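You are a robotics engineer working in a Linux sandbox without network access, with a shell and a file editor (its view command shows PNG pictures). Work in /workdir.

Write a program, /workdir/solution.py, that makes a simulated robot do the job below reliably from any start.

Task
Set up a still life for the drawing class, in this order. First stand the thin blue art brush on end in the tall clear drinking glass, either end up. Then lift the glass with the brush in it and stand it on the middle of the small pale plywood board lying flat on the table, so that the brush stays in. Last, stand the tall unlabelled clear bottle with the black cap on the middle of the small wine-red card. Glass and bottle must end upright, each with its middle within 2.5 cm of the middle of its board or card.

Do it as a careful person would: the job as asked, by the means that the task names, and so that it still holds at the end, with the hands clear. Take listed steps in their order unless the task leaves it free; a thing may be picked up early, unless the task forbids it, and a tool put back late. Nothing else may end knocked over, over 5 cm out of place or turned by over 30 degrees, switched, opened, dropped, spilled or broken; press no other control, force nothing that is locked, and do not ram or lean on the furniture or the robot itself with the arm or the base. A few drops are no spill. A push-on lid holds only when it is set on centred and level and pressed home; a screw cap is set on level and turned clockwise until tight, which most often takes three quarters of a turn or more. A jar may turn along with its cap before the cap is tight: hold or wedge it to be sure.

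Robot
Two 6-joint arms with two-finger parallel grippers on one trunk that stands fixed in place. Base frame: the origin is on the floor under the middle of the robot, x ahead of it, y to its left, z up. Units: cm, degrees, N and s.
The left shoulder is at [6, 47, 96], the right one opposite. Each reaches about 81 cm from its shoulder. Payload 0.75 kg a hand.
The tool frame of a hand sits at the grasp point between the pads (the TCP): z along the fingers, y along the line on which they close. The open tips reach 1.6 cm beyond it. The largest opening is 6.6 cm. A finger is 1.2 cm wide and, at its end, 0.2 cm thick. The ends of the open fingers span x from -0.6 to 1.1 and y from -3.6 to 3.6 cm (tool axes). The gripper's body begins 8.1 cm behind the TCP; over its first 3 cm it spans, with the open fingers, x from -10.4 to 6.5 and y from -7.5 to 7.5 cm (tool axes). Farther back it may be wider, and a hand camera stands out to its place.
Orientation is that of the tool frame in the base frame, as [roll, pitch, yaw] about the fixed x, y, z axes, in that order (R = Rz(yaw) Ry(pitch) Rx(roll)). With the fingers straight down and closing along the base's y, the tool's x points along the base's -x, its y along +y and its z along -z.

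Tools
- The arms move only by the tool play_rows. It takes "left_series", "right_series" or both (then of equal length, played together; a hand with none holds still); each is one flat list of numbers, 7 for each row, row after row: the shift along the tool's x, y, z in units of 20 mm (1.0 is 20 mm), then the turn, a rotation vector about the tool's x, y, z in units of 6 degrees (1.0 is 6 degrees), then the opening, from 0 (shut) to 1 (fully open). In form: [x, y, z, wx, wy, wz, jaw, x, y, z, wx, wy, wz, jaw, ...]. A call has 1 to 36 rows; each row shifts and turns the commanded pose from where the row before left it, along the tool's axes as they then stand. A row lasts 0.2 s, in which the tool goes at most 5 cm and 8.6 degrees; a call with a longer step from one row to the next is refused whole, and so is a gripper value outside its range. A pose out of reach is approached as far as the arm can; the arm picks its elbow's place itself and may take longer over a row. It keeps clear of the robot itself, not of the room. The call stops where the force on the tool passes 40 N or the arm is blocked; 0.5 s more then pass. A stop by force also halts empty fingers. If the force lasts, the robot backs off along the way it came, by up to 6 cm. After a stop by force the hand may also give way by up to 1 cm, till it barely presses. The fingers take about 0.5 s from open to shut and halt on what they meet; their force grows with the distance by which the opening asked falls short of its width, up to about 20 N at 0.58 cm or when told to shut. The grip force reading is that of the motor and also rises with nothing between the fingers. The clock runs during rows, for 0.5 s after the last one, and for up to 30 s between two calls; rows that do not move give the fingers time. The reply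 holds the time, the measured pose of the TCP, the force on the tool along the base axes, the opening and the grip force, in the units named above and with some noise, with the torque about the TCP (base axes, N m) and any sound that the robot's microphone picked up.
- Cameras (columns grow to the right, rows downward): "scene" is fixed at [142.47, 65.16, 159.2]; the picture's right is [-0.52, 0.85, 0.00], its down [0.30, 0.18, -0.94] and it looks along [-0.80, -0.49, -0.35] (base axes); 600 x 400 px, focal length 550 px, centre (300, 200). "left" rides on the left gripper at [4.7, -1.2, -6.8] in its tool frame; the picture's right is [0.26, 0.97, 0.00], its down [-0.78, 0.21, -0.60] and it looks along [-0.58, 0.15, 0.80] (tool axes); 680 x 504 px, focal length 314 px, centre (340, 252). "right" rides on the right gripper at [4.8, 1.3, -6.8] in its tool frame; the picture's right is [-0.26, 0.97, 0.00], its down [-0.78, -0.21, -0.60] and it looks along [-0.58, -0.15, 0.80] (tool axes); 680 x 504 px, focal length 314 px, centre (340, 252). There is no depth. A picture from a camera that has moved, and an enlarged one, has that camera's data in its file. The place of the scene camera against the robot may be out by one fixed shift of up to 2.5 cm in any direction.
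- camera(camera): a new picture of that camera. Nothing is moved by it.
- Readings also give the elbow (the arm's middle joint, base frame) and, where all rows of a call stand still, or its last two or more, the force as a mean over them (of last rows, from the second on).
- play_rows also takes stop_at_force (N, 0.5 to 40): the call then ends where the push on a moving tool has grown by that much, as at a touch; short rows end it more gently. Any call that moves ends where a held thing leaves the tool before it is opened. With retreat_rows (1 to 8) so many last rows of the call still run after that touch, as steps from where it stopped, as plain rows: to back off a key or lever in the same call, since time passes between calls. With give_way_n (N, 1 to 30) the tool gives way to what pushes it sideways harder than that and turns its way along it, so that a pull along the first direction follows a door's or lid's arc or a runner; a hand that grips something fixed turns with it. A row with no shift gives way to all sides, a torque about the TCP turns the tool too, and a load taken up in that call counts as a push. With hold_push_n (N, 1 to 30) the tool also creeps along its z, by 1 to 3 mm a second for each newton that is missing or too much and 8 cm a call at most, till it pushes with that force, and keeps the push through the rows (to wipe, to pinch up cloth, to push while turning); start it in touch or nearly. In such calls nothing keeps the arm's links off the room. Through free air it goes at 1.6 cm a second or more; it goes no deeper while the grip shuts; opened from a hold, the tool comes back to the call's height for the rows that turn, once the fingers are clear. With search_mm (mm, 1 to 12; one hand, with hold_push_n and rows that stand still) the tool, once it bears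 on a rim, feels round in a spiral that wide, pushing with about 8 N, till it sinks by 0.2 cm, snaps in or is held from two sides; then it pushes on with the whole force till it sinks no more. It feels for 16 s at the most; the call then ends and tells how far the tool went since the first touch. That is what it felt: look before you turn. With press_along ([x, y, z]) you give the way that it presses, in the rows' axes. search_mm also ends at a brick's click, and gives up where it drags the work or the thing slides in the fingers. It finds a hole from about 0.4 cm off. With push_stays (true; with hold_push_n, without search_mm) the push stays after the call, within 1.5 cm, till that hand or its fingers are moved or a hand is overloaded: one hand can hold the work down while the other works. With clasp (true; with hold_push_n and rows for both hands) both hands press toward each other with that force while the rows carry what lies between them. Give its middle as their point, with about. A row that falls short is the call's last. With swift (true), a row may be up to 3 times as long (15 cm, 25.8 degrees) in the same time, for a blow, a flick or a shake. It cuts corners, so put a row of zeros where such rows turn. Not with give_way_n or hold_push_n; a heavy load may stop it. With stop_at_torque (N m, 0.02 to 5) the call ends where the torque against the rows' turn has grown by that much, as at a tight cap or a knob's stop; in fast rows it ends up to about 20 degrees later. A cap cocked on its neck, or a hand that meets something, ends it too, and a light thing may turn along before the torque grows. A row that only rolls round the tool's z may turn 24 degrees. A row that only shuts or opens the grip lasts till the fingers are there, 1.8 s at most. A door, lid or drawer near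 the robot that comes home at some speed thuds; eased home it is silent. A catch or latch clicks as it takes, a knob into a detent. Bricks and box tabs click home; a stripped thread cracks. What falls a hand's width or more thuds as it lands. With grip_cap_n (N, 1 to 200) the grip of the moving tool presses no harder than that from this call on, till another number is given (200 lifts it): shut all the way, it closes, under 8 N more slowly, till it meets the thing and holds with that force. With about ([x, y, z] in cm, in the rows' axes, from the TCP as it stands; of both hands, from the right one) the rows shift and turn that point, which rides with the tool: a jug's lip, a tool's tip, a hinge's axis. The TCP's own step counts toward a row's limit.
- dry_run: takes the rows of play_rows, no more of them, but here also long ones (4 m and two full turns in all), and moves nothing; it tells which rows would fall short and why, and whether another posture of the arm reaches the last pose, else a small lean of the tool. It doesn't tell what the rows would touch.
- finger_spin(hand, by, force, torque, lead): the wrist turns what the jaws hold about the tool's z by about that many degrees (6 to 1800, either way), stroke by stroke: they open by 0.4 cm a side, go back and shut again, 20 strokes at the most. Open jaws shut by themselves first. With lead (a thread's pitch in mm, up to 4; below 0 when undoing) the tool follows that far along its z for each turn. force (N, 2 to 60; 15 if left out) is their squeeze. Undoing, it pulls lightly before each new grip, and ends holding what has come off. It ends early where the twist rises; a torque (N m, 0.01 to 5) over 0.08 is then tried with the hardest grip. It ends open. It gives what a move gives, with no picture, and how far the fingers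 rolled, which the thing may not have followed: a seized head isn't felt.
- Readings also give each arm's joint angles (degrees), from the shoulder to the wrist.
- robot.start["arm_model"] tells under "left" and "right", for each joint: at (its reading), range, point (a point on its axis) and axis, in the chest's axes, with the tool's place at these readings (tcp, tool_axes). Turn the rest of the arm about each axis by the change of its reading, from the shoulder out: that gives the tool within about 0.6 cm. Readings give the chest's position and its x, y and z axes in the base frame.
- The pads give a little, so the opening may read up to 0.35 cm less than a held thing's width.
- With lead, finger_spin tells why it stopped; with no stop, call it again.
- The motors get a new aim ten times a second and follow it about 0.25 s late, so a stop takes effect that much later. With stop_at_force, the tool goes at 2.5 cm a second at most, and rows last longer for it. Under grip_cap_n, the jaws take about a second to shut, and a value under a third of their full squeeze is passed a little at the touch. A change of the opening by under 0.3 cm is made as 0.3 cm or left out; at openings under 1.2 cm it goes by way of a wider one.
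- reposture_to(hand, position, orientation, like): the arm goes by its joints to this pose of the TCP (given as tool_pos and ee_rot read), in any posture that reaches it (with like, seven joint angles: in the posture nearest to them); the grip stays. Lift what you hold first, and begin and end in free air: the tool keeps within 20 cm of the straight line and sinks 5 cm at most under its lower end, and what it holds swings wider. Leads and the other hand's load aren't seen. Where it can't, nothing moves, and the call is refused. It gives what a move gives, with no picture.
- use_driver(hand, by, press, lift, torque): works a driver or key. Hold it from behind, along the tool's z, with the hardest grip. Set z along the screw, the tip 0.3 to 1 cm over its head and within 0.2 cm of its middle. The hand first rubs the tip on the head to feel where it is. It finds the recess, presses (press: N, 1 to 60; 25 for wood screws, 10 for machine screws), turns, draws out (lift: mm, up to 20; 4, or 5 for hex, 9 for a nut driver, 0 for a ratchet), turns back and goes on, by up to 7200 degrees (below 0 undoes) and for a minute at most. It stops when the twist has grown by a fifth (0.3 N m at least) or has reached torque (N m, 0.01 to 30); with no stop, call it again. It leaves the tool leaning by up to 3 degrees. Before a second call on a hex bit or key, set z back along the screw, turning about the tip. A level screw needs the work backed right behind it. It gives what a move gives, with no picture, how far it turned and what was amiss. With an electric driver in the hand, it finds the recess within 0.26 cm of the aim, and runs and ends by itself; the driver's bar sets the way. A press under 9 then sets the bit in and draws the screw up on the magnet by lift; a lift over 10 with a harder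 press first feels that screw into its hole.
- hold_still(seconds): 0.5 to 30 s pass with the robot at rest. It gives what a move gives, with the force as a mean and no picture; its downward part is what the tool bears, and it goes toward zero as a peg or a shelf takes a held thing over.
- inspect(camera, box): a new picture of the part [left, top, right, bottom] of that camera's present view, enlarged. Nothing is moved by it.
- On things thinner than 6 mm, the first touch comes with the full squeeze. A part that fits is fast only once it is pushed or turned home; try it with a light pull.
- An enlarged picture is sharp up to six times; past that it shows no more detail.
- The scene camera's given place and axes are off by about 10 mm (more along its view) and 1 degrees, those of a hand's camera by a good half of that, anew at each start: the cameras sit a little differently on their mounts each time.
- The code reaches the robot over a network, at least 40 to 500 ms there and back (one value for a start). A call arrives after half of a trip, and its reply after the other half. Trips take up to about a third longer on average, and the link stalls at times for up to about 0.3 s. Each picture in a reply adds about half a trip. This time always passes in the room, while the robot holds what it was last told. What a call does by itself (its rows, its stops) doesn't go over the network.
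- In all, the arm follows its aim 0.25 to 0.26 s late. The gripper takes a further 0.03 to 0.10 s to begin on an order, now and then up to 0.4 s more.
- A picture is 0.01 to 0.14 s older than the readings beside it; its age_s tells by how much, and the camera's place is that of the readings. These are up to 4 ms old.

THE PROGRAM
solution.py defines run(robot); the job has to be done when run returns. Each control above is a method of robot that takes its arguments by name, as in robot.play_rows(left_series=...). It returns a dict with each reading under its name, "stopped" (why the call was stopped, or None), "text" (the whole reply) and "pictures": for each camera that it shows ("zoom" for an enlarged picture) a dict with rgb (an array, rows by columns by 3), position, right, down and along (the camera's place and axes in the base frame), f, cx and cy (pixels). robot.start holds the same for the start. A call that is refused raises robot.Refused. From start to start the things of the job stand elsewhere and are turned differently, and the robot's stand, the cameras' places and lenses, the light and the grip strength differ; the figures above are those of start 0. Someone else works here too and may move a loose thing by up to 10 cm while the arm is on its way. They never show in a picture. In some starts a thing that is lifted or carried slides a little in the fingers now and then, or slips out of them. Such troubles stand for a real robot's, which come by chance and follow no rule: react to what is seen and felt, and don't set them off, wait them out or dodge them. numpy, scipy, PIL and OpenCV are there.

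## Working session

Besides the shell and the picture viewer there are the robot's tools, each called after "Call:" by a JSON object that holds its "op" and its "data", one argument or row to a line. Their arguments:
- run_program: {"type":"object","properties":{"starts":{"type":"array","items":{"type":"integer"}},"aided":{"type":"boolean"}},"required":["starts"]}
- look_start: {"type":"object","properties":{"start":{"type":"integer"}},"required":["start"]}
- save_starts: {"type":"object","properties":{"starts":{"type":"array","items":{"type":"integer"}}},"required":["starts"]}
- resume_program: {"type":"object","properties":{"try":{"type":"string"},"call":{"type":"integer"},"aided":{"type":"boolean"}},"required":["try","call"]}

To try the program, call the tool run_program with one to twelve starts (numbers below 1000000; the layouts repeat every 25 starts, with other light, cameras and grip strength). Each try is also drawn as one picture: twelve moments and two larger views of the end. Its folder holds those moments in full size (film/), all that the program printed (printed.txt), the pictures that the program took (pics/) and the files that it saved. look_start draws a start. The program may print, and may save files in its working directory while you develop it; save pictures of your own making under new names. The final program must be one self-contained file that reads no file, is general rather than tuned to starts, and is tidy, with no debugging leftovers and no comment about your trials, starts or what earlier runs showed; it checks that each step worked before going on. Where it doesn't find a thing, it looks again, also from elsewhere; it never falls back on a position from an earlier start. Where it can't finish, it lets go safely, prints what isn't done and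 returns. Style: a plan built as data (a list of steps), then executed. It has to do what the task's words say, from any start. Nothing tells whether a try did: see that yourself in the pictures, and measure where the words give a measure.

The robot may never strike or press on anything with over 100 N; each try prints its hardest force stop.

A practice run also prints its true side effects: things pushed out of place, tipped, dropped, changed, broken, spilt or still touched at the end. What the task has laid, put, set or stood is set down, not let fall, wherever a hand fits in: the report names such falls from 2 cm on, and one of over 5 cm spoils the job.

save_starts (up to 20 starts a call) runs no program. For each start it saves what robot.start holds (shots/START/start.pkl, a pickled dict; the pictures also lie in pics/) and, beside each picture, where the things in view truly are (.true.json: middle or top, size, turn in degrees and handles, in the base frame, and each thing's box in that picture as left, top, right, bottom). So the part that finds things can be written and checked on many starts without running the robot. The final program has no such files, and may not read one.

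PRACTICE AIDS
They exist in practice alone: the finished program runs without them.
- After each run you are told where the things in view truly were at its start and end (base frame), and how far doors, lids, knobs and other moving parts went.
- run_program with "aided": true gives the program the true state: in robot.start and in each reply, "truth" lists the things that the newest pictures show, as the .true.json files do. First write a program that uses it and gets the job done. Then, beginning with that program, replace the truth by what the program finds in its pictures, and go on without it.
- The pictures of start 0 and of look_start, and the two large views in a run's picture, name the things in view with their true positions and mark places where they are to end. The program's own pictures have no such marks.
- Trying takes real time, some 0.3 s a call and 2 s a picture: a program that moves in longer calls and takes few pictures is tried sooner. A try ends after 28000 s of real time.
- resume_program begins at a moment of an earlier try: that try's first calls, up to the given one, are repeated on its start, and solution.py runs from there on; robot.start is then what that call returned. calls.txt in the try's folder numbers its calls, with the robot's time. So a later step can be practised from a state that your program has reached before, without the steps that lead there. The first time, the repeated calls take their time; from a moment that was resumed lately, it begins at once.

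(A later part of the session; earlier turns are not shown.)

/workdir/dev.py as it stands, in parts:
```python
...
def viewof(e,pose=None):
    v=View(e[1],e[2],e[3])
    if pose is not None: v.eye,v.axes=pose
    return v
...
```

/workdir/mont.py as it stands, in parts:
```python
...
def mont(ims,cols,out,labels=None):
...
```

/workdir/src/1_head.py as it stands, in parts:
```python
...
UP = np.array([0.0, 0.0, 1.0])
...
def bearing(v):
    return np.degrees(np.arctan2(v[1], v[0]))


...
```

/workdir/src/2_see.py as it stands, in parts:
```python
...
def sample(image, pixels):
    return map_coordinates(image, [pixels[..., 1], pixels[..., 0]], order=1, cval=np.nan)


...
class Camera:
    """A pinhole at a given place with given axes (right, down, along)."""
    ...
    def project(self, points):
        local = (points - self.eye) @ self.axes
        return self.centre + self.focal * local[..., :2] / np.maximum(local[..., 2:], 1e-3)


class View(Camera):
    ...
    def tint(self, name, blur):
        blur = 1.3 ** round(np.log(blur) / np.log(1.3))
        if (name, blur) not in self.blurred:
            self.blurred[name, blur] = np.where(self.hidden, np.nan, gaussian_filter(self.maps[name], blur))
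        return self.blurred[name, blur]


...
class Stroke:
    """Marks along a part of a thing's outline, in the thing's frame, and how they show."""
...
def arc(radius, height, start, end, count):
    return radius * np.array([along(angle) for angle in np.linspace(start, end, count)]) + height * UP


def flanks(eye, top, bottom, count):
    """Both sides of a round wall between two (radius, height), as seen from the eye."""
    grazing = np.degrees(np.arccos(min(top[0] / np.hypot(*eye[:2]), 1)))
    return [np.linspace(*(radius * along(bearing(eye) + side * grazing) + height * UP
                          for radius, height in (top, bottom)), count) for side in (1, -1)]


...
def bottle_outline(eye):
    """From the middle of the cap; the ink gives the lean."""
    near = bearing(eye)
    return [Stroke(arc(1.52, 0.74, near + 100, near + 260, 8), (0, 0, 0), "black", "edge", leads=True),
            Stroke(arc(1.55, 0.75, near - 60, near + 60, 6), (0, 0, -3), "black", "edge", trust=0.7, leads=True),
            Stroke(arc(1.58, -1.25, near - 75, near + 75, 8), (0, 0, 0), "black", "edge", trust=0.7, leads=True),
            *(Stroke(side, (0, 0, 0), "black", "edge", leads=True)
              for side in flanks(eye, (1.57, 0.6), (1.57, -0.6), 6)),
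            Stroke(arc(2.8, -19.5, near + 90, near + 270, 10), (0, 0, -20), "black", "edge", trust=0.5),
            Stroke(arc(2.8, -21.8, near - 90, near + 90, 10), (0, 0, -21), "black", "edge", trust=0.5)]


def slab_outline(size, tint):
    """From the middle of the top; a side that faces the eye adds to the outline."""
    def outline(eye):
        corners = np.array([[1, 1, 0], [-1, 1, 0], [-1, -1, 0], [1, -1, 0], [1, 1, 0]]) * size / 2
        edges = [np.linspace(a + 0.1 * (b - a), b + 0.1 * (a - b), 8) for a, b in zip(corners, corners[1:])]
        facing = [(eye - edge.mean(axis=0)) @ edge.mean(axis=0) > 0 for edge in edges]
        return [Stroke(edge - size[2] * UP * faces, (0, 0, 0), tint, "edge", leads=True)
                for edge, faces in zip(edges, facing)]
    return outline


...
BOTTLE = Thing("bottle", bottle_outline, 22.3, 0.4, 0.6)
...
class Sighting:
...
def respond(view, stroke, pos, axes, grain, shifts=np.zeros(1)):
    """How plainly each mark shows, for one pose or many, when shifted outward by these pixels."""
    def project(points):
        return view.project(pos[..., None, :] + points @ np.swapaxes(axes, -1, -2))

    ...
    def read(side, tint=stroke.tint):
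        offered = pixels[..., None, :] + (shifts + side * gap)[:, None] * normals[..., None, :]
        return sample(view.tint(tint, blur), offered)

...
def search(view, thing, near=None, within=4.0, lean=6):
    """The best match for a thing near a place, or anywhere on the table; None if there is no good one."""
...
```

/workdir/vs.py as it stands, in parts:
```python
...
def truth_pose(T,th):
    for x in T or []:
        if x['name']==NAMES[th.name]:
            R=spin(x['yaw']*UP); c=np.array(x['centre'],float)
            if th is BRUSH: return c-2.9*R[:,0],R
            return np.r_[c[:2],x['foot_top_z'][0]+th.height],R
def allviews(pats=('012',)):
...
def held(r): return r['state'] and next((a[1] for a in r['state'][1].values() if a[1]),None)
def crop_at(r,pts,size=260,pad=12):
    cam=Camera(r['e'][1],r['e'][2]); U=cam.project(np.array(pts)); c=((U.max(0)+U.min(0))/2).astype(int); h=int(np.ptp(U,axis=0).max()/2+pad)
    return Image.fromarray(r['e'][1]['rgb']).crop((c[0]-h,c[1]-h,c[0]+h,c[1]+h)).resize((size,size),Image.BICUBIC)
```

```bash
cd /workdir && cat src/5_brush.py src/6_stand.py src/7_plan.py
```

```text
# ---------------------------------------------------------------- the brush into the glass

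PINCH = np.array([0.25, 0.0, 1.1])      # where a thing pinched off the table lies in the tool frame
BRUSH_JAW = 2.6                         # opening with which the fingers come down round the brush
LEAN = 7.0                              # of the brush as it goes in, so that it settles away from the hand


@dataclass(frozen=True)
class BrushGrip:
    """A grip near one end of the brush, with the longer part along the tool's -x."""
    end: int            # 1 if the bristles go in first, -1 if the handle does
    length: float       # of the longer part
    tilt: float         # of the fingers toward the longer part
    roll: float         # about the brush

    @property
    def tip(self):
        return BRUSH_ENDS[self.end > 0]

    def tool(self, brush):
        axes = turn("ZXY", bearing(self.end * brush[1][:, 0]), self.roll, 180 - self.tilt)
        return brush[0] + (self.tip - self.length * self.end) * brush[1][:, 0] - axes @ PINCH, axes

    def stations(self, brush):
        """The places from which the hand looks at the brush as it comes down."""
        pos, axes = self.tool(brush)
        return [(pos + axes @ way, axes) for way in ([2.5, 0, -13], [0, 0, -5.5], [0, 0, -2.2])]


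def entry_poses(rim, heading, hold, grip):
    """Tool poses with the brush's tip over the rim, then on the floor of the glass, then drawn back."""
    ahead, down = along(heading), grip.end * hold[1][:, 0]
    axes = side_grip(heading, LEAN + np.degrees(np.arctan2(down[2], -down[0])))
    axes = swing(axes @ down, -unit(UP + np.tan(np.radians(LEAN)) * ahead)) @ axes
    tip = axes @ (hold[0] + grip.tip * hold[1][:, 0])
    over, inside = rim + 2.5 * UP + 0.2 * ahead - tip, rim - (GLASS_FLOOR - 0.4) * UP - 0.8 * ahead - tip
    inside[2] = max(inside[2], rim[2] + 2.2)
    return [(over, axes), (inside, axes), (inside - 8 * ahead + 4 * UP, axes)]


def strain(arm, path):
    """How near a way comes to the arm's full stretch or to the end of a joint's range."""
    stretch = np.linalg.norm(arm.forward(path)[3] - arm.shoulder, axis=1).max()
    return ramp(stretch, 55, 60) + ramp(np.minimum(path - arm.LOW, arm.HIGH - path).min(), 18, 3)


def plan_entry(cell, arm, hold, grip):
    """The cost and heading of the best way to put the held brush into the glass."""
    rim, best = cell.poses[GLASS][0], (np.inf, None)
    for aside in range(-80, 81, 8):
        heading = bearing(rim - arm.shoulder) + aside
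        path = arm.line(*entry_poses(rim, heading, hold, grip), spare=0.7)
        if path is not None:
            room = cell.gaps(arm, arm.hull(path), skip=GLASS).min()
            if room > 2:
                best = min(best, (strain(arm, path) + 2 * ramp(room, 7, 2) + abs(aside - 30) / 100, heading))
    return best


def plan_brush_grip(cell):
    """The arm and grip with most room, among those that can also put the brush into the glass."""
    brush = cell.poses[BRUSH]
    for arm in cell.nearest_arms(brush[0]):
        cell.park(cell.other(arm))
        options = []
        for (end, length), tilt in product(((1, 16.6), (1, 20.0), (-1, 16.0), (-1, 17.8)), (-15, -5, 5, 15, 25, 35)):
            entry = None
            for roll in (0, -8, 8, -16, 16, -24, 24, -32, 32):
                grip = BrushGrip(end, length, tilt, roll)
                path = arm.line(*grip.stations(brush), shifted(grip.tool(brush), -0.7 * UP), spare=0.4)
                if path is None:
                    continue
                room = cell.gaps(arm, arm.hull(path, jaw=5))[:, 1:].min()
                entry = entry or plan_entry(cell, arm, compose(invert(grip.tool(brush)), brush), grip)
                if room > 0.8 and entry[1] is not None:
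                    cost = strain(arm, path) + 6 * ramp(room, 5, 0.8) ** 2 + (roll / 14) ** 2 + abs(tilt - 12) / 40
                    cost += 0.2 * abs(length - 16.4)
                    options.append((cost + entry[0], grip))
        if options:
            return arm, min(options, key=lambda option: option[0])[1]
    raise Trouble("no hand can take the brush where it lies")


def take_brush(cell):
    """Pinch the brush off the table, steering by the hand's own camera."""
    for _ in range(3):
        arm, grip = plan_brush_grip(cell)
        believed = cell.poses[BRUSH]
        cell.travel(arm, arm.solve(*grip.stations(believed)[0]))
        view = arm.look()
        sighting = search(view, BRUSH, believed[0], 8)
        if not sighting or sighting.score < BRUSH.enough - 0.1:
            raise cell.lose(BRUSH)
        cell.note(BRUSH, sighting)
        brush = sighting.pos, cell.poses[BRUSH][1]
        path = arm.line(arm.pose, *grip.stations(brush)[1:], shifted(grip.tool(brush), -0.7 * UP), spare=0.1)
        if (brush[1][:, 0] @ believed[1][:, 0] > 0.95 and apart(brush[0], believed[0]) < 3.5 and path is not None
                and cell.gaps(arm, arm.hull(path, jaw=5))[:, 1:].min() > 0.8):
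            break
    else:
        raise Trouble("found no steady way to the brush")
    for station, jaw, leeway in ((1, BRUSH_JAW, (0.6, 0.6, 0.5, 1, 1, 3)), (2, None, (0.3, 0.3, 0.2, 0.5, 0.5, 1))):
        arm.glide(*grip.stations(brush)[station], speed=0.35)
        sighting = settle([arm.look()], BRUSH, (sighting.pos, sighting.axes), 0.5, leeway=leeway)
        if sighting.score < 0.3:
            raise cell.lose(BRUSH)
        brush = sighting.pos, spin(bearing(sighting.axes[:, 0]) * UP)
        if jaw:
            arm.set_jaw(jaw)
    pos, axes = grip.tool(brush)
    down = unit(axes[:, 1] * axes[2, 1] - UP)
    above = pos - 1.5 * down, axes
    arm.glide(*above, speed=0.25)
    arm.touch_down(above, 5.0, down)
    arm.set_jaw(1.5)
    arm.set_jaw(0)
    if not 0.15 < arm.width < 1.3:
        raise Trouble("the fingers missed the brush")
    arm.held, arm.hold = BRUSH, compose(invert(grip.tool(brush)), brush)
    arm.taken_at = arm.pose
    del cell.poses[BRUSH]
    arm.glide(*shifted(above, 7 * UP), speed=0.4)
    return arm, grip


def sight_held_brush(cell, arm, grip):
    """The held brush's pose against the glass, from two places of the other hand."""
    rim, expected = cell.poses[GLASS][0], compose(arm.pose, arm.hold)
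    points = np.array([rim - 6 * UP, rim, rim + 6 * UP, rim + 12 * UP])
    pinch = arm.pos + arm.axes @ PINCH
    twists = spin(lattice(spread(4, 4), spread(28, 4), [0]) @ [np.cross(UP, arm.axes[:, 1]), arm.axes[:, 1], UP])
    shifts = lattice(*[spread(3.5, 0.7)] * 2, spread(2.4, 1.2))
    places = (pinch + twists @ (expected[0] - pinch) + shifts[:, None]).reshape(-1, 3)
    axes = np.tile(twists @ expected[1], (len(shifts), 1, 1))
    views = []
    for view in cell.watch(cell.other(arm), GLASS, points, 36, 38):
        if apart(cell.poses[GLASS][0], rim) > 0:
            return None
        for earlier in views:
            if unit(view.eye - rim) @ unit(earlier.eye - rim) < 0.93:
                sighting = pick_brush_pose([view, earlier], places, axes)
                if sighting.score > 0.45:
                    return sighting.pos, sighting.axes
        views.append(view)
    raise Trouble("can't see the brush over the glass")


def put_brush_in_glass(cell):
    cell.find(THINGS)
    arm, grip = take_brush(cell)
    heading = None
    for _ in range(6):
        if heading is None:
            heading = plan_entry(cell, arm, arm.hold, grip)[1]
            if heading is None:
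                raise Trouble("the brush can't be brought to the glass")
            cell.travel(arm, arm.solve(*entry_poses(cell.poses[GLASS][0], heading, arm.hold, grip)[0]))
        arm.glide(*entry_poses(cell.poses[GLASS][0], heading, arm.hold, grip)[0], speed=0.3, within=0.4)
        brush = sight_held_brush(cell, arm, grip)
        if brush is None:
            heading = None
            continue
        arm.hold = compose(invert(arm.pose), brush)
        over, inside, away = entry_poses(cell.poses[GLASS][0], heading, arm.hold, grip)
        if arm.line(arm.pose, over, inside, away) is None:
            heading = None
        elif apart(body(BRUSH, brush)[-(grip.end > 0)], cell.poses[GLASS][0]) < 1.2:
            break
    else:
        raise Trouble("the brush won't line up with the glass")
    arm.glide(*over, speed=0.3, within=0.3)
    arm.glide(*inside, speed=0.3, free=False)
    arm.set_jaw(BRUSH_JAW)
    arm.held, cell.lean = None, along(heading)
    arm.glide(*away, speed=0.3)
    arm.set_jaw(OPENING)


def put_brush_back(cell, arm):
    """Lay the held brush down where it was taken."""
    tip = min(body(BRUSH, compose(arm.pose, arm.hold))[:, 2])
    if GLASS in cell.poses and apart(arm.pos, cell.poses[GLASS][0]) < 8:
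        arm.glide(*shifted(arm.pose, max(0.5, cell.poses[GLASS][0][2] + 3 - tip) * UP), speed=0.3)
    cell.travel(arm, arm.solve(*shifted(arm.taken_at, 8 * UP)))
    above = shifted(arm.taken_at, 2 * UP)
    arm.glide(*above, speed=0.3)
    arm.touch_down(above, 5.0)
    arm.set_jaw(BRUSH_JAW)
    arm.held, cell.lost_at = None, arm.pos


def brush_is_in_glass(cell):
    """Look from two sides for the brush leaning from the floor of the glass over its rim."""
    if BRUSH in cell.poses:
        return False
    cell.find([GLASS])
    rim = cell.poses[GLASS][0]
    points = np.array([rim - 12 * UP, rim, rim + 7 * UP])
    ways, feet, ends = zip(*product(range(0, 360, 6), lattice(*[spread(2.1, 0.7)] * 2, [-GLASS_FLOOR]), (0, 1)))
    rising = unit(2.5 * np.array([along(way) for way in ways]) - feet)
    axis = rising * np.where(ends, -1, 1)[:, None]
    places = rim + feet - np.take(BRUSH_ENDS, ends)[:, None] * axis
    axes = np.stack([axis, unit(np.cross([1, 0, 0], axis)), np.cross(axis, unit(np.cross([1, 0, 0], axis)))], axis=2)
    views = []
    for view in islice(cell.watch(cell.nearest_arms(rim)[0], GLASS, points, 32, 40), 3):
        for earlier in views:
            sighting = pick_brush_pose([view, earlier], places, axes)
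            if sighting.score > 0.45:
                top = max(body(BRUSH, (sighting.pos, sighting.axes)), key=lambda point: point[2])
                cell.lean = along(bearing(top - rim))
                return True
        views.append(view)
    cell.lean = None
    return False


# ---------------------------------------------------------------- glass and bottle onto board and card

@dataclass(frozen=True)
class SideGrip:
    below: float        # the TCP below the origin of the thing's outline
    widths: tuple       # the range of openings at which the thing is held


SIDE_GRIPS = {GLASS: SideGrip(3.5, (5.0, 6.45)), BOTTLE: SideGrip(2.4, (2.0, 4.6))}
STATIONS = [(14.0, 9.0), (8.5, 4.0), (4.2, 0.5)]    # behind and above the grip, where the hand looks
PITCH = 13.0                                        # of the fingers, so that the gripper clears the table
CLEAR = 1.8                                         # under a carried thing


def side_pose(point, heading, back=0.0, up=0.0):
    return point - back * along(heading) + up * UP, side_grip(heading, PITCH)


def carry_height(cell, thing, target):
    return max(cell.poses[target][0][2], cell.poses[thing][0][2] - thing.height) + CLEAR


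def side_options(cell, arm, thing, point, stations, rise):
    """Cost of each heading from which the hand can come to a grip point and go straight up from it."""
    options = {}
    for aside in range(-84, 85, 7):
        heading = bearing(point - arm.shoulder) + aside
        path = arm.line(*(side_pose(point, heading, *station) for station in [*stations, (0, -0.7), (0, rise)]),
                        spare=0.7)
        if path is not None:
            room = (cell.gaps(arm, arm.hull(path), skip=thing)[:, 1:]).min()
            if room > 1.5:
                options[heading] = strain(arm, path) + 3 * ramp(room, 6, 1.5) + abs(abs(aside) - 30) / 60
    return options


def carry_way(cell, arm, thing, start, end):
    """The way of a carried thing between two tool poses, bent round what stands between; None if there is none."""
    load = body(thing, compose(invert(start), (start[0] + SIDE_GRIPS[thing].below * UP, np.eye(3))))
    across = np.cross(UP, end[0] - start[0]) / max(apart(end[0], start[0]), 1)
    halfway = spin(Rotation.from_matrix(end[1] @ start[1].T).as_rotvec(degrees=True) / 2) @ start[1]
    for bend in (0, 5, -5, 10, -10, 16, -16):
        path = arm.line(start, ((start[0] + end[0]) / 2 + bend * across, halfway), end, spare=0.3)
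        if path is None:
            continue
        gaps, pos = cell.gaps(arm, arm.hull(path, load=load), skip=thing)[:, 1:], arm.forward(path)[0]
        if thing is BOTTLE:
            gaps = np.c_[gaps, [slab_gap(cell.poses[BOARD], BOARD_SIZE, point) - 3.2 for point in pos]]
        gaps = np.c_[gaps, pos[:, 0] - WORK_AREA[0][0]]
        if np.all(gaps >= np.minimum(3.5, np.minimum(gaps[0], gaps[-1]) - 0.4)):
            return path
    return None


def slab_gap(pose, size, point):
    return np.linalg.norm((np.abs((point - pose[0]) @ pose[1]) - size / 2)[:2].clip(0))


def plan_move(cell, thing, target):
    """The arm, and its headings for taking the thing and for setting it down."""
    grip = SIDE_GRIPS[thing]
    source, goal = cell.poses[thing][0] - grip.below * UP, cell.poses[target][0] + (thing.height - grip.below) * UP
    height = carry_height(cell, thing, target) + thing.height - grip.below
    for arm in cell.nearest_arms((source + goal) / 2):
        cell.park(cell.other(arm))
        takes = side_options(cell, arm, thing, source, STATIONS, height - source[2])
        puts = side_options(cell, arm, thing, goal, STATIONS[1:], height - goal[2])
        if thing is GLASS and cell.lean is not None:
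            takes = {way: cost + 3 * ramp(along(way) @ cell.lean, -0.3, -0.8) for way, cost in takes.items()}
        for take, put in sorted(product(takes, puts), key=lambda p: takes[p[0]] + puts[p[1]] + abs(p[0] - p[1]) / 80):
            if carry_way(cell, arm, thing, side_pose(source, take, up=height - source[2]),
                         side_pose(goal, put, up=height - goal[2])) is not None:
                return arm, take, put
    raise Trouble(f"no hand can bring the {thing.name} to the {target.name}")


def close_in(cell, arm, thing, heading):
    """Bring the open fingers round a standing thing from the side, station by station."""
    below, nominal = SIDE_GRIPS[thing].below, side_grip(heading, PITCH)
    sighting, first, uprights = None, None, []
    point, axes = cell.poses[thing][0] - below * UP, nominal
    for back, up in STATIONS + STATIONS[-1:] * 3:
        if first:
            arm.glide(side_pose(point, heading, back, up)[0], axes, speed=0.35)
        view, before = arm.look(), point
        if first:
            sighting = search(view, thing, arm.pos + error.T @ (point + below * UP - arm.pos), 1.5)
        else:
            sighting = search(view, thing, point + below * UP, 5)
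        if not sighting:
            raise cell.lose(thing)
        uprights.append(sighting.axes[:, 2])
        level = swing(unit(np.sum(uprights, axis=0)), UP)
        offset = level @ (sighting.pos - arm.pos) - below * UP
        first = first or (arm.pos, sighting.pos - arm.pos)
        drift = bearing(arm.pos - first[0]) - bearing(level @ (first[1] - sighting.pos + arm.pos))
        yaw = np.clip((drift + 180) % 360 - 180, -5, 5) * ramp(apart(arm.pos, first[0]), 2, 8)
        error = spin(yaw * UP) @ level
        point, axes = arm.pos + spin(yaw * UP) @ offset, error.T @ nominal
        cell.poses[thing] = np.r_[point[:2], cell.poses[thing][0][2]], np.eye(3)
        aside = abs(np.cross(along(heading), point - arm.pos)[2])
        if back == STATIONS[-1][0] and aside < (0.2 if thing is GLASS else 0.4) and apart(point, before) < 0.6:
            break
    else:
        if aside > 0.5:
            raise Trouble(f"the hand won't line up with the {thing.name}")
    arm.glide(point - 0.2 * along(heading), axes, speed=0.2)
    return point


def take_standing(cell, arm, thing, heading):
    grip = SIDE_GRIPS[thing]
    cell.travel(arm, arm.solve(*side_pose(cell.poses[thing][0] - grip.below * UP, heading, *STATIONS[0])))
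    point = close_in(cell, arm, thing, heading)
    arm.set_jaw(0)
    if not grip.widths[0] < arm.width < grip.widths[1]:
        raise Trouble(f"the fingers missed the {thing.name}")
    arm.held, arm.taken_at = thing, arm.pose
    arm.hold = compose(invert(arm.pose), (point + grip.below * UP, np.eye(3)))
    del cell.poses[thing]


def release_standing(cell, arm, farthest):
    """Lower the held thing until it stands, open the fingers and draw them straight back."""
    thing = arm.held
    arm.touch_down(arm.pose, farthest)
    place = compose(arm.pose, arm.hold)[0]
    arm.set_jaw(OPENING)
    arm.held = None
    cell.poses[thing] = np.r_[place[:2], cell.rest(place) + thing.height], np.eye(3)
    pos, axes = arm.pose
    for back, up in ((3.0, 0.3), STATIONS[1]):
        arm.glide(pos - back * along(bearing(axes[:, 2])) + up * UP, axes, speed=0.25)


def put_standing_back(cell, arm):
    """Set the held glass or bottle down where it was taken."""
    pos, axes = arm.taken_at
    path = carry_way(cell, arm, arm.held, arm.pose, (np.r_[pos[:2], arm.pos[2]], axes))
    if path is not None:
        arm.follow(path, 0.3)
    release_standing(cell, arm, 8.0)


def stand_on(thing, target, cell):
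    """Carry the glass or the bottle low over the table, line it up by the other hand's camera and set it down."""
    cell.find([BOARD, CARD, GLASS, BOTTLE])
    arm, take, put = plan_move(cell, thing, target)
    rest, height = cell.poses[thing][0][2] - thing.height, carry_height(cell, thing, target)
    take_standing(cell, arm, thing, take)
    pos, axes = arm.taken_at
    level, axes = pos[2] + height - rest, spin((put - take) * UP) @ axes
    arm.glide(np.r_[pos[:2], level], arm.axes, speed=0.2, within=0.3)
    middle = cell.poses[target][0]
    points = np.array([middle + 7 * along(way) for way in range(0, 360, 60)] + [middle + (CLEAR + thing.height) * UP] * 3)
    coming = arm.hull(arm.solve(np.r_[middle[:2], level], axes), load=arm.load)[0]
    watcher = cell.other(arm)
    views = cell.watch(watcher, target, points, 38, 48, coming)
    if next(views, None) is None:
        raise cell.lose(target)
    offset = np.zeros(3)
    for _ in range(6):
        middle = cell.poses[target][0]
        goal = np.r_[middle[:2], level] + offset, axes
        path = carry_way(cell, arm, thing, arm.pose, goal)
        if path is None:
            raise Trouble(f"the {thing.name} can't be brought to the {target.name}")
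        arm.follow(path, 0.3)
        arm.glide(*goal, speed=0.2, within=0.4)
        expected = np.r_[(arm.pos - offset)[:2], height + thing.height + arm.pos[2] - level]
        for view in chain([cell.anchor(watcher.look(), target)], views):
            sighting = view and search(view, thing, expected, 4, lean=12)
            if sighting or apart(middle, cell.poses[target][0]) > 0:
                break
        else:
            raise Trouble(f"can't see the {thing.name} over the {target.name}")
        if apart(middle, cell.poses[target][0]) > 0:
            continue
        foot = sighting.pos - thing.height * sighting.axes[:, 2]
        offset = (arm.pos - foot) * [1, 1, 0]
        if apart(foot, middle) < 0.7:
            break
    else:
        raise Trouble(f"the {thing.name} won't line up with the {target.name}")
    release_standing(cell, arm, CLEAR + 3)


def stands_on(thing, target, cell):
    """Look whether the thing stands upright well within the allowed distance of the target's middle."""
    cell.find([thing, target])
    middle = cell.poses[target][0]
    if apart(cell.poses[thing][0], middle) > 7:
        return False
    points = np.array([middle + 7 * along(way) for way in range(0, 360, 90)] + [middle + thing.height * UP] * 3)
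    for view in cell.watch(cell.nearest_arms(middle)[0], target, points, 34, 48):
        middle = cell.poses[target][0]
        sighting = search(view, thing, middle + thing.height * UP, 5)
        if sighting:
            foot = sighting.pos - thing.height * sighting.axes[:, 2]
            cell.poses[thing] = np.r_[foot[:2], middle[2] + thing.height], np.eye(3)
            return apart(foot, middle) < 1.8
    cell.lose(thing)
    return False


# ---------------------------------------------------------------- the plan

@dataclass(frozen=True)
class Step:
    aim: str
    do: callable
    holds: callable


PLAN = [
    Step("stand the brush in the glass", put_brush_in_glass, brush_is_in_glass),
    Step("stand the glass on the board", partial(stand_on, GLASS, BOARD), partial(stands_on, GLASS, BOARD)),
    Step("stand the bottle on the card", partial(stand_on, BOTTLE, CARD), partial(stands_on, BOTTLE, CARD)),
]
ATTEMPTS = 5    # at each step


def let_go(cell, arm):
    """Put back what a hand still holds, and get its open fingers away from the things."""
    if arm.held:
        arm.set_jaw(0)
        if arm.width < 0.15:
            arm.held, cell.lost_at = None, arm.pos
        else:
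            (put_brush_back if arm.held is BRUSH else put_standing_back)(cell, arm)
    if arm.pos[0] > WORK_AREA[0][0] - 6 and arm.pos[2] < TABLE + 24:
        if arm.jaw < BRUSH_JAW / OPENING:
            arm.set_jaw(BRUSH_JAW if arm.pos[2] < TABLE + 6 else OPENING)
        arm.withdraw()
    if arm.jaw < 1:
        arm.set_jaw(OPENING)


def guarded(action, cell):
    """An action's result; after a trouble, None, with the hands free again."""
    troubles = (Trouble, cell.robot.Refused)
    try:
        return action(cell)
    except troubles as trouble:
        print(f"Trouble: {trouble}.")
    for arm in cell.arms.values():
        for _ in range(3):
            with suppress(*troubles):
                let_go(cell, arm)
                break
    return None


def park_arms(cell):
    for arm in cell.arms.values():
        cell.park(arm)


def run(robot):
    """Work at the first step that doesn't hold; after each attempt, check it and all steps before it."""
    cell, done, attempts = Cell(robot), 0, [0] * len(PLAN)
    while done < len(PLAN) and attempts[done] < ATTEMPTS:
        attempts[done] += 1
        guarded(PLAN[done].do, cell)
        done = next((k for k, step in enumerate(PLAN[:done + 1]) if not guarded(step.holds, cell)), done + 1)
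    guarded(park_arms, cell)
    print("Not done: " + "; ".join(step.aim for step in PLAN[done:]) + "." if PLAN[done:] else "Done.")
```

```bash
cd /workdir && cat devwrap.py dev.py vs.py e1.py sv.py lg.sh; cat t4.py; ls runs; nproc; free -g
```

```text
# ---- development logging
import pickle, time, traceback
from dataclasses import replace
LOG, TXT, CLOCK = [], [], [0.0]
np.set_printoptions(precision=2, suppress=True, linewidth=200)
def say(*a): TXT.append(f'{CLOCK[0]:5.0f} ' + ' '.join(str(x) for x in a))
def _wrap(owner, name, after=None, before=None):
    f = owner[name] if isinstance(owner, dict) else getattr(owner, name)
    def g(*a, **k):
        if before: before(*a, **k)
        r = f(*a, **k)
        if after: after(r, *a, **k)
        return r
    owner.__setitem__(name, g) if isinstance(owner, dict) else setattr(owner, name, g)
_vinit = View.__init__
def _vi(self, picture, pose=None, fingers=()):
    _vinit(self, picture, pose, fingers); self.k = sum(e[0] == 'view' for e in LOG); LOG.append(('view', picture, pose, fingers, TRUTH[0]))
View.__init__ = _vi
TRUTH = [None]
SHORT = {'art brush': 'brush', 'tall glass': 'glass', 'drawing ink bottle': 'bottle', 'rough plywood blank': 'board', 'book cover board': 'card'}
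def _truth(name):
    for t in TRUTH[0] or []:
        if SHORT.get(t['name']) == name: return f"true {np.array(t['centre']).round(1)}"
    return ''
_search = search
def search(view, thing, near=None, *a, **k):
    r = _search(view, replace(thing, enough=-9), near, *a, **k); ok = r is not None and r.score > thing.enough - (0 if near is None else 0.2)
    LOG.append(('search', view.k, (view.eye, view.axes), thing.name, near, a, k, r and (r.pos, r.axes, r.score)))
    say(f'  v{view.k} {thing.name}', 'wide' if near is None else 'near', r and f'{r.score:.2f} {r.pos} lean {np.degrees(r.axes[:2, 2]).round(1)} place {r.place.round(1)}', '' if ok else 'NO', _truth(thing.name))
    return r if ok else None
def _pb(r, views, places, axes):
    LOG.append(('pick', [v.k for v in views], [(v.eye, v.axes) for v in views], 'brush', (r.pos, r.axes, r.score)))
    say(f'  v{[v.k for v in views]} brush {r.score:.2f} ends', body(BRUSH, (r.pos, r.axes))[[0, -1]].round(1).tolist(), _truth('brush'))
_wrap(globals(), 'pick_brush_pose', _pb)
import sys
def _st(r, views, thing, *a, **k):
    if sys._getframe(2).f_code.co_name not in ('search', '<genexpr>', 'pick_brush_pose'):
        LOG.append(('search', views[0].k, (views[0].eye, views[0].axes), thing.name, None, a, k, (r.pos, r.axes, r.score)))
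        say(f'  v{views[0].k} settle {thing.name} {r.score:.2f} {r.pos} yaw {bearing(r.axes[:, 0]):.1f} lean {np.degrees(r.axes[:2, 2]).round(1)}', _truth(thing.name))
_wrap(globals(), 'settle', _st)
_wrap(globals(), 'plan_brush_grip', lambda r, c: say('brush grip', r[0].side, r[1]))
_wrap(globals(), 'plan_move', lambda r, c, t, g: say('move', t.name, r[0].side, round(r[1]), round(r[2])))
_wrap(Arm, 'set_jaw', lambda r, s, w: say(s.side, 'jaw', w, '->', s.width, s.pos))
_wrap(Arm, 'follow', lambda r, s, path, speed=1, free=True: say(f'    {s.side[0]} to', s.forward(path[-1])[0], 'off', s.pos - s.forward(path[-1])[0], '' if free else 'touch', f'w{s.width}' if s.held else ''))
def _check(step):
    def holds(cell):
        say('CHECK', step.aim); r = step.holds(cell); say('  ->', r); LOG.append(('check', step.aim, r)); return r
    def do(cell):
        say('DO', step.aim); LOG.append(('do', step.aim)); return step.do(cell)
    return Step(step.aim, do, holds)
PLAN = [_check(step) for step in PLAN]
_wrap(Arm, 'look', lambda r, s: LOG.append(('state', r.k, s.side, {a.side: (a.pose, a.held and a.held.name, a.hold, a.taken_at, a.width) for a in CELL[0].arms.values()}, {t.name: p for t, p in CELL[0].poses.items()})))
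CELL = [None]
_wrap(Cell, '__init__', lambda r, s, robot: CELL.__setitem__(0, s))
_tinit = Trouble.__init__
def _ti(self, *a): _tinit(self, *a); say('TROUBLE', *a)
Trouble.__init__ = _ti
class _Robot:
    def __init__(s, r): s.r = r; s.start = r.start; s.Refused = r.Refused; s.n = 0
    def __getattr__(s, n):
        def f(**k):
            r = getattr(s.r, n)(**k); s.n += 1
            if 'clock' in r: CLOCK[0] = r['clock']
            if r.get('truth') and r.get('pictures'): TRUTH[0] = r['truth']
            if r.get('stopped') or 'out of reach' in r.get('text', ''): say('STOP call', s.n, r['stopped'], '|', r['text'][:400].replace('\n', ' '))
            elif 'sound' in r.get('text', '') or 'heard' in r.get('text', ''): say('SOUND call', s.n, r['text'][-200:].replace('\n', ' '))
            return r
        return f
_run = run
def run(robot):
    try: _run(_Robot(robot))
    except Exception: say(traceback.format_exc()); print('CRASH', traceback.format_exc()[-100:])
    finally:
        open('log.txt', 'w').write('\n'.join(TXT) + '\n'); pickle.dump(LOG, open('log.pkl', 'wb'))
import glob,pickle,time,sys,os,json
from dataclasses import replace
import numpy as np
np.set_printoptions(precision=2,suppress=True,linewidth=200)
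exec(''.join(open(f).read() for f in sorted(glob.glob('/workdir/src/*.py'))))
from mont import mont,Image,ImageDraw
NAMES={'brush':'art brush','glass':'tall glass','bottle':'drawing ink bottle','board':'rough plywood blank','card':'book cover board'}
THINGS={t.name:t for t in (BRUSH,GLASS,BOTTLE,BOARD,CARD)}
def mkview(raw,lens):
    pic,(p,R),_,w=raw
    return View(pic,(p+R@lens[0],R@lens[1]),p+finger_corners(w)@R.T)
def draw(pic,view,items,z=2,box=None):
    im=Image.fromarray(pic['rgb']); 
    if box is None: box=(0,0,im.width,im.height)
    box=[int(b) for b in box]; im=im.crop(box).resize((int((box[2]-box[0])*z),int((box[3]-box[1])*z)),Image.BICUBIC); d=ImageDraw.Draw(im)
    for th,s in items:
        if s is None: continue
        for st in th.outline((view.eye-s.pos)@s.axes):
            for u in (view.project(s.pos+st.points@s.axes.T)+.5-box[:2])*z: d.ellipse([u[0]-1,u[1]-1,u[0]+1,u[1]+1],fill=(255,0,0))
    return im
def around(pic,view,th,s,size=270):
    U=np.vstack([view.project(s.pos+st.points@s.axes.T) for st in th.outline((view.eye-s.pos)@s.axes)]); c=(U.max(0)+U.min(0))/2; h=int(min(300,np.ptp(U,axis=0).max()/2+12)); c=c.astype(int)
    return draw(pic,view,[(th,s)],size/2/h,(c[0]-h,c[1]-h,c[0]+h,c[1]+h))
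def lenses(st,log):
    out={}
    for side in('left','right'):
        L=[raw for tag,sd,raw in log if sd==side]; br=np.max([st['pictures'][side]['rgb'].mean(2),L[0][0]['rgb'].mean(2)],0).astype(np.float32)
        out[side]=fit_lens(L[0][0],br,L[0][2],L[0][3])[0]
    return out
def rundir(r):
    return sorted(glob.glob(f'/workdir/runs/{r}*'))[-1]
def runlog(r):
    L=pickle.load(open(rundir(r)+'/log.pkl','rb')); V=[e for e in L if e[0]=='view']; return L,V
def viewof(e,pose=None):
    v=View(e[1],e[2],e[3])
    if pose is not None: v.eye,v.axes=pose
    return v
class FakeRobot:
    def __init__(s,n=0): s.start=pickle.load(open(f'/workdir/shots/{n}/start.pkl','rb'))
def layout(n):
    out={}
    for cam in('scene','left','right'):
        for x in json.load(open(f'/workdir/shots/{n}/pics/000_{cam}.true.json'))['things']:
            for k,v in NAMES.items():
                if x['name']==v:
                    th=THINGS[k]; R=spin(x['yaw']*UP); p=np.array([*x['centre'][:2],x['foot_top_z'][0]+th.height])
                    if th is BRUSH: p=p-2.9*R[:,0]
                    out[th]=(p,R)
    return out
# all logged views with their circumstances
from dev import *
def truth_pose(T,th):
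    for x in T or []:
        if x['name']==NAMES[th.name]:
            R=spin(x['yaw']*UP); c=np.array(x['centre'],float)
            if th is BRUSH: return c-2.9*R[:,0],R
            return np.r_[c[:2],x['foot_top_z'][0]+th.height],R
def allviews(pats=('012',)):
    out=[]
    for pat in pats:
      for d in sorted(glob.glob(f'/workdir/runs/{pat}*')):
        if not os.path.exists(d+'/log.pkl'): continue
        L=pickle.load(open(d+'/log.pkl','rb')); phase=''; k=-1; name=os.path.basename(d)
        for e in L:
            if e[0]=='do': phase='do '+e[1].split()[2]
            elif e[0]=='check': phase='check'
            elif e[0]=='view': k+=1; cur=dict(run=name,k=k,e=e,T=e[4],phase=phase,searches=[],state=None,tag=f"{name.split('start')[1]}.{k}"); out.append(cur)
            elif e[0]=='state': cur['state']=e[2:]
            elif e[0]=='search': cur['searches'].append(e)
    return out
def held(r): return r['state'] and next((a[1] for a in r['state'][1].values() if a[1]),None)
def crop_at(r,pts,size=260,pad=12):
    cam=Camera(r['e'][1],r['e'][2]); U=cam.project(np.array(pts)); c=((U.max(0)+U.min(0))/2).astype(int); h=int(np.ptp(U,axis=0).max()/2+pad)
    return Image.fromarray(r['e'][1]['rgb']).crop((c[0]-h,c[1]-h,c[0]+h,c[1]+h)).resize((size,size),Image.BICUBIC)
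# near searches, true and false: e1.py thing step [NAME=value ...]
from vs import *
import dev
from multiprocessing import Pool
th=THINGS[sys.argv[1]]; step=int(sys.argv[2]); pats=('011','012')
for a in sys.argv[3:]:
    k,v=a.split('='); 
    if k=='runs': pats=v.split(',')
    else: setattr(dev,k,eval(v))
R=allviews(pats)
def job(i):
    r=R[i]; p=truth_pose(r['T'],th)
    if p is None or r['state'] is None: return
    v=viewof(r['e']); u=v.project(p[0]); d=np.linalg.norm(p[0]-v.eye)
    if not(20<u[0]<660 and 12<u[1]<480) or v.hidden[int(u[1]),int(u[0])] or d>60 or (p[0]-v.eye)@v.axes[:,2]<5: return
    if not any(s[3]==th.name for s in r['searches']): return
    rng=np.random.default_rng(i); t=time.time()
    s=search(v,replace(th,enough=-9),p[0]+rng.uniform(-1.5,1.5,3)*[1,1,.4],5); t=time.time()-t
    off=along(rng.uniform(0,360))*(13 if th.yaws is None else 20)
    f=search(v,replace(th,enough=-9),p[0]+off,5)
    if f and apart(f.place,p[0])<5: f=None
    return r['tag']+('h' if held(r)==th.name else ''),d,s.score,np.linalg.norm(s.place-p[0]),f and f.score,np.array(around(r['e'][1],v,th,s,200)),f and np.array(around(r['e'][1],v,th,f,200)),t
with Pool(2) as p: Q=[q for q in p.map(job,range(0,len(R),step)) if q]
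sc=np.array([q[2] for q in Q]); er=np.array([q[3] for q in Q]); fs=np.array([q[4] for q in Q if q[4] is not None])
print(len(Q),'true',np.percentile(sc,[0,2,5,10,25,50]),'err',np.percentile(er,[50,90,95,100]),'false',np.percentile(fs,[50,90,98,100]),'t',np.mean([q[7] for q in Q]).round(2))
A=sorted(Q,key=lambda q:q[2])[:12]+sorted(Q,key=lambda q:-q[3])[:8]; F=sorted([q for q in Q if q[4] is not None],key=lambda q:-q[4])[:4]
mont([Image.fromarray(q[5]) for q in A]+[Image.fromarray(q[6]) for q in F],8,'v/a.png',[f'{q[0]} {q[2]:.2f} e{q[3]:.1f}' for q in A]+[f'F {q[0]} {q[4]:.2f}' for q in F])
# show views of a run with what was found: sv.py run k1 k2 ... [-z zoom] [-c cols]
from dev import *
a=sys.argv[1:]; z=1.0; cols=2; crop=False
if '-z' in a: i=a.index('-z'); z=float(a[i+1]); del a[i:i+2]
if '-c' in a: i=a.index('-c'); cols=int(a[i+1]); del a[i:i+2]
if '-a' in a: a.remove('-a'); crop=True
L,V=runlog(a[0]); ims=[]; labs=[]
for k in map(int,a[1:]):
    im=Image.fromarray(V[k][1]['rgb']); im=im.resize((int(im.width*z),int(im.height*z)),Image.BICUBIC); d=ImageDraw.Draw(im); lab=f'v{k}'
    for e in L:
        if e[0]=='search' and e[1]==k and e[7] is not None: pose,name,r=e[2],e[3],e[7]
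        elif e[0]=='pick' and k in e[1]: pose,name,r=e[2][e[1].index(k)],e[3],e[4]
        else: continue
        cam=Camera(V[k][1],pose); lab+=f' {name} {r[2]:.2f}'
        if crop:
            ims.append(around(V[k][1],cam,THINGS[name],Sighting(r[0],r[1],cam.eye,r[2]),int(300*z))); labs.append(f'v{k} {name} {r[2]:.2f}'); continue
        for st in THINGS[name].outline((cam.eye-r[0])@r[1]):
            for u in (cam.project(r[0]+st.points@r[1].T)+.5)*z: d.ellipse([u[0]-.8,u[1]-.8,u[0]+.8,u[1]+.8],fill=(255,0,0))
    if not crop: ims.append(im); labs.append(lab)
mont(ims,cols,'v/a.png',labs)
#!/bin/bash
# lg.sh run [from-time]
d=$(ls -d /workdir/runs/$1* | tail -1)
cut -c1-${3:-200} $d/log.txt | grep -v '^ *File\|^    [a-z~]\|^ *[~^]*$' | awk -v t=${2:-0} '($1+0>=t || $1 !~ /^[0-9]+$/)'
from dev import *
from data import load
from multiprocessing import Pool
TH={t.name:t for t in (BRUSH,GLASS,BOTTLE,BOARD,CARD)}
def job(a):
    s,st,log=a; Ls=lenses(st,log); T={t['name']:t for t in st['truth']}; out=[]
    for k,(tag,side,raw) in enumerate(log+[('scene','',None)]):
        if tag[:3] not in('sur','obs','sce'): continue
        pic=raw[0] if raw else st['pictures']['scene']; v=mkview(raw,Ls[side] or raw[2]) if raw else View(pic)
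        for n in sys.argv[1:]:
            th=TH[n]; r=search(v,replace(th,enough=0))
            if r is None: continue
            tr=T[NAMES[n]]; c=np.array(tr['centre']); bad=0
            if th is BRUSH: c=c-2.9*along(tr['yaw']); bad=abs((bearing(r.axes[:,0])-tr["yaw"]+180)%360-180)>20
            e=apart(r.place,c); out.append((n,s,tag+side[:1],r.score,e,bad or e>7,np.array(around(pic,v,th,r,200))))
    return out
with Pool(2) as p: R=sum(p.map(job,load()),[])
ims=[];lab=[]
for n in sys.argv[1:]:
    for sc in(0,1):
        Q=[r for r in R if r[0]==n and (r[2]=='scene')==sc]; good=[r for r in Q if not r[5]]; bad=sorted([r for r in Q if r[5]],key=lambda r:-r[3])
        if good: print(n,'scene' if sc else '','good',len(good),np.percentile([r[3] for r in good],[0,10,25,50]),'err',np.percentile([r[4] for r in good if r[3]>.62] or [0],[50,90,100]),'bad',len(bad),np.array([r[3] for r in bad[:6]]))
        if not sc:
            for r in bad[:4]+sorted(good,key=lambda r:r[3])[:2]+sorted([g for g in good if g[3]>.62],key=lambda r:-r[4])[:3]: ims.append(Image.fromarray(r[6])); lab.append(f'{r[1]}{r[2]} {r[3]:.2f} e{r[4]:.1f}')
mont(ims,9,'v/a.png',lab)
003_start0
004_start0
004_start12
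004_start4
005_start11
005_start13
006_start13
007_start25
007_start26
007_start27
008_start28
008_start29
008_start30
008_start31
008_start32
008_start33
008_start34
008_start35
008_start36
008_start37
008_start38
009_start0
010_start0
010_start4
011_start0
012_start1
012_start2
012_start3
012_start4
012_start5
012_start6
013_start1
014_start6
2
               total        used        free      shared  buff/cache   available
Mem:               3           0           3           0           0           3
Swap:              0           0           0
```

```bash
cd /workdir && export OMP_NUM_THREADS=1 && cat > q1.py <<'EOF'
from vs import *
R=allviews(('011','012'))
ims=[];labs=[]
for r in R:
    p=truth_pose(r['T'],BOTTLE)
    if p is None or r['state'] is None: continue
    if not any(s[3]=='bottle' for s in r['searches']): continue
    cam=Camera(r['e'][1],r['e'][2]); u=cam.project(p[0]-10*UP); d=np.linalg.norm(p[0]-cam.eye)
    if not(20<u[0]<660 and 12<u[1]<480): continue
    if held(r)=='bottle' or r['phase']=='check':
        ims.append(crop_at(r,[p[0]+UP,p[0]-23*UP],300,25)); labs.append(r['tag']+f' {d:.0f} '+r['phase'])
print(len(ims))
mont(ims[:15],5,'v/a.png',labs[:15])
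EOF
python3 q1.py
```

```text
18
```

View /workdir/v/a.png

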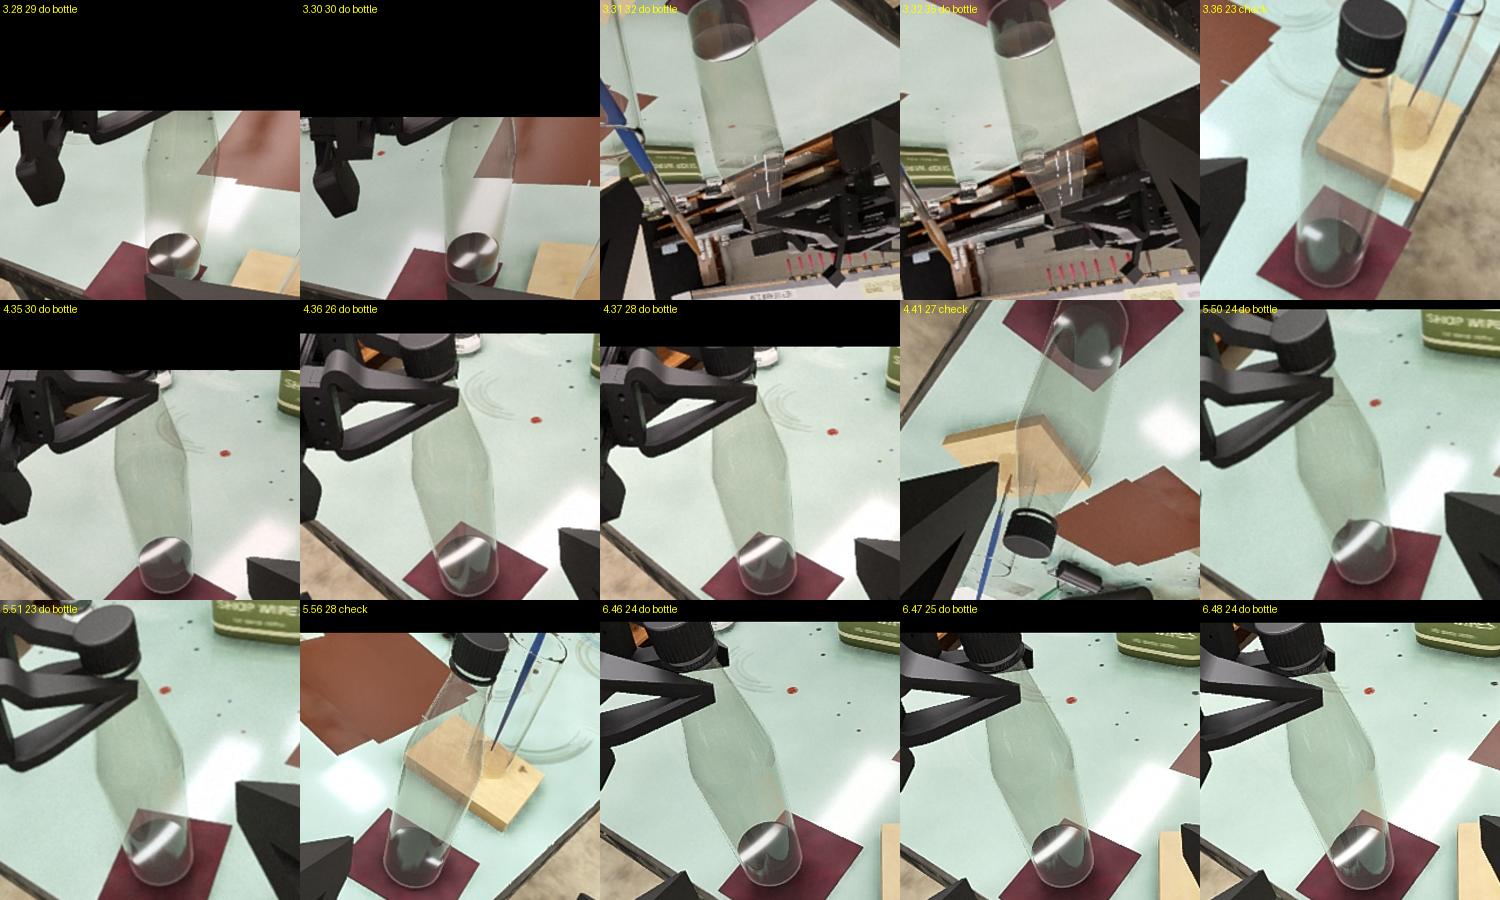

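```bash
cd /workdir && export OMP_NUM_THREADS=1 && cat > q2.py <<'EOF'
from vs import *
R=allviews(('011','012'))
Z=np.arange(-23,0,0.25); RR=np.arange(0.8,4.2,0.05); acc=np.zeros((len(Z),len(RR))); n=0
ZA=np.arange(-24,-18,0.1); RA=np.arange(2.2,3.8,0.1); near=np.zeros((len(ZA),len(RA))); far=near.copy()
for r in R:
    p=truth_pose(r['T'],BOTTLE)
    if p is None or r['state'] is None or held(r): continue
    if not any(s[3]=='bottle' for s in r['searches']): continue
    v=viewof(r['e']); d=np.linalg.norm(p[0]-v.eye)
    if d>35: continue
    s=search(v,BOTTLE,p[0],4)
    if not s or s.score<0.65: continue
    eye=(v.eye-s.pos)@s.axes; n+=1
    for j,rad in enumerate(RR):
        for w in flanks(eye,(rad,Z[0]),(rad,Z[-1]),len(Z)):
            px=v.project(s.pos+w@s.axes.T); acc[:,j]+=np.nan_to_num(np.abs(sample(v.tint('seam',0.6),px)))
    for i,z in enumerate(ZA):
        for j,rad in enumerate(RA):
            for M,a in((near,0),(far,180)):
                st=Stroke(arc(rad,z,bearing(eye)+a-75,bearing(eye)+a+75,14),(0,0,z),'seam','faint',0.15)
                M[i,j]+=np.nan_to_num(respond(v,st,s.pos,s.axes,0.05)[2]).clip(0,1).mean()
print(n)
for i in range(0,len(Z),3): print(Z[i],RR[acc[i].argmax()].round(2),(acc[i].max()/n/2).round(2),end=' | ')
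f=lambda A,z:Image.fromarray(np.uint8(255*A[::-1]/A.max())).resize((A.shape[1]*z[0],A.shape[0]*z[1]),0).convert('RGB')
mont([f(acc,(5,6)),f(near,(20,9)),f(far,(20,9))],3,'v/a.png',['a','n','f'])
for M in(near,far):
    i,j=np.unravel_index(M.argmax(),M.shape); print(ZA[i],RA[j],M.max()/n)
EOF
python3 q2.py
```

```text
15
-23.0 3.05 1.1 | -22.25 2.8 1.21 | -21.5 3.0 1.32 | -20.75 3.05 1.41 | -20.0 3.1 1.42 | -19.25 3.1 1.25 | -18.5 2.9 1.17 | -17.75 2.7 1.15 | -17.0 2.3 1.57 | -16.25 1.9 1.29 | -15.5 1.05 1.11 | -14.75 2.9 0.87 | -14.0 2.95 0.89 | -13.25 2.95 0.95 | -12.5 3.0 0.87 | -11.75 3.05 0.97 | -11.0 3.0 0.89 | -10.25 3.0 1.0 | -9.5 3.2 1.13 | -8.75 3.2 1.11 | -8.0 3.15 1.18 | -7.25 3.05 1.2 | -6.5 2.85 1.22 | -5.75 2.55 1.33 | -5.0 2.3 1.3 | -4.25 2.05 1.33 | -3.5 1.8 1.64 | -2.75 1.55 1.59 | -2.0 1.2 2.02 | -1.25 1.55 1.66 | -0.5 1.6 2.31 | -23.39999999999999 3.100000000000001 0.39515078078988874
-19.09999999999993 2.6000000000000005 0.5898114781768913
```

View /workdir/v/a.png

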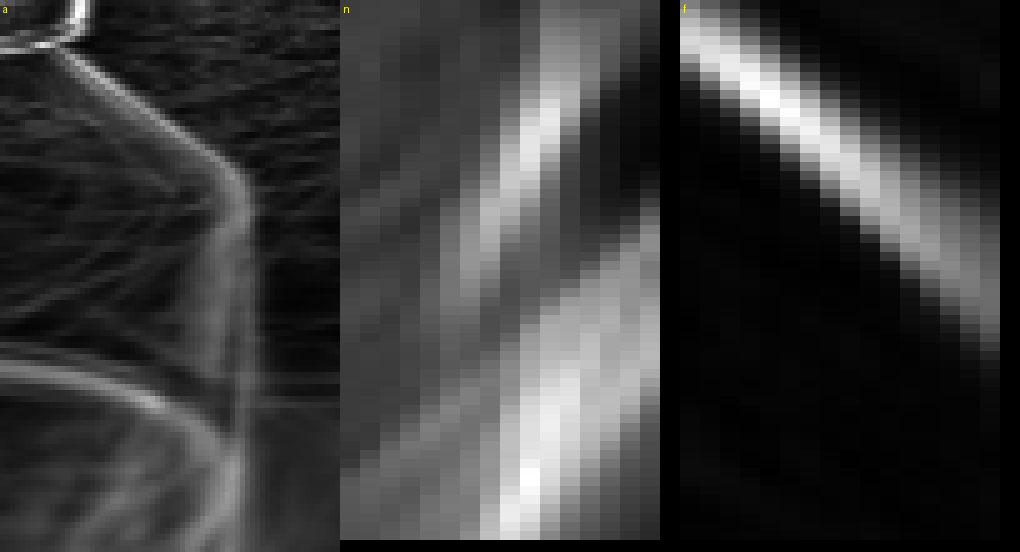

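```bash
cd /workdir && export OMP_NUM_THREADS=1 && python3 - <<'EOF'
import re
s=open('src/2_see.py').read()
old=s[s.index('            Stroke(arc(2.8, -19.5'):s.index('def slab_outline')]
new='''            Stroke(arc(2.95, -20.0, near + 105, near + 255, 10), (0, 0, -20), "seam", "faint", 0.15, 0.6),
            Stroke(arc(3.15, -22.2, near - 75, near + 75, 10), (0, 0, -21), "seam", "faint", 0.15, 0.6),
            *(Stroke(wall, (0, 0, -10), "seam", "faint", 0.15, 0.6)
              for wall in flanks(eye, (1.7, -3.2), (3.0, -7.1), 5) + flanks(eye, (3.15, -8.5), (3.15, -21), 8))]


'''
s=s.replace(old,new).replace('"""From the middle of the cap; the ink gives the lean."""','"""From the middle of the cap: the cap, the ink\'s surface, the base and the walls."""')
open('src/2_see.py','w').write(s)
EOF
time python3 e1.py bottle 1
```

```text
32 true [0.4  0.42 0.47 0.5  0.57 0.68] err [0.86 1.88 2.76 4.39] false [0.2  0.28 0.3  0.31] t 0.53
real	0m26.703s
user	0m46.199s
sys	0m3.234s
```

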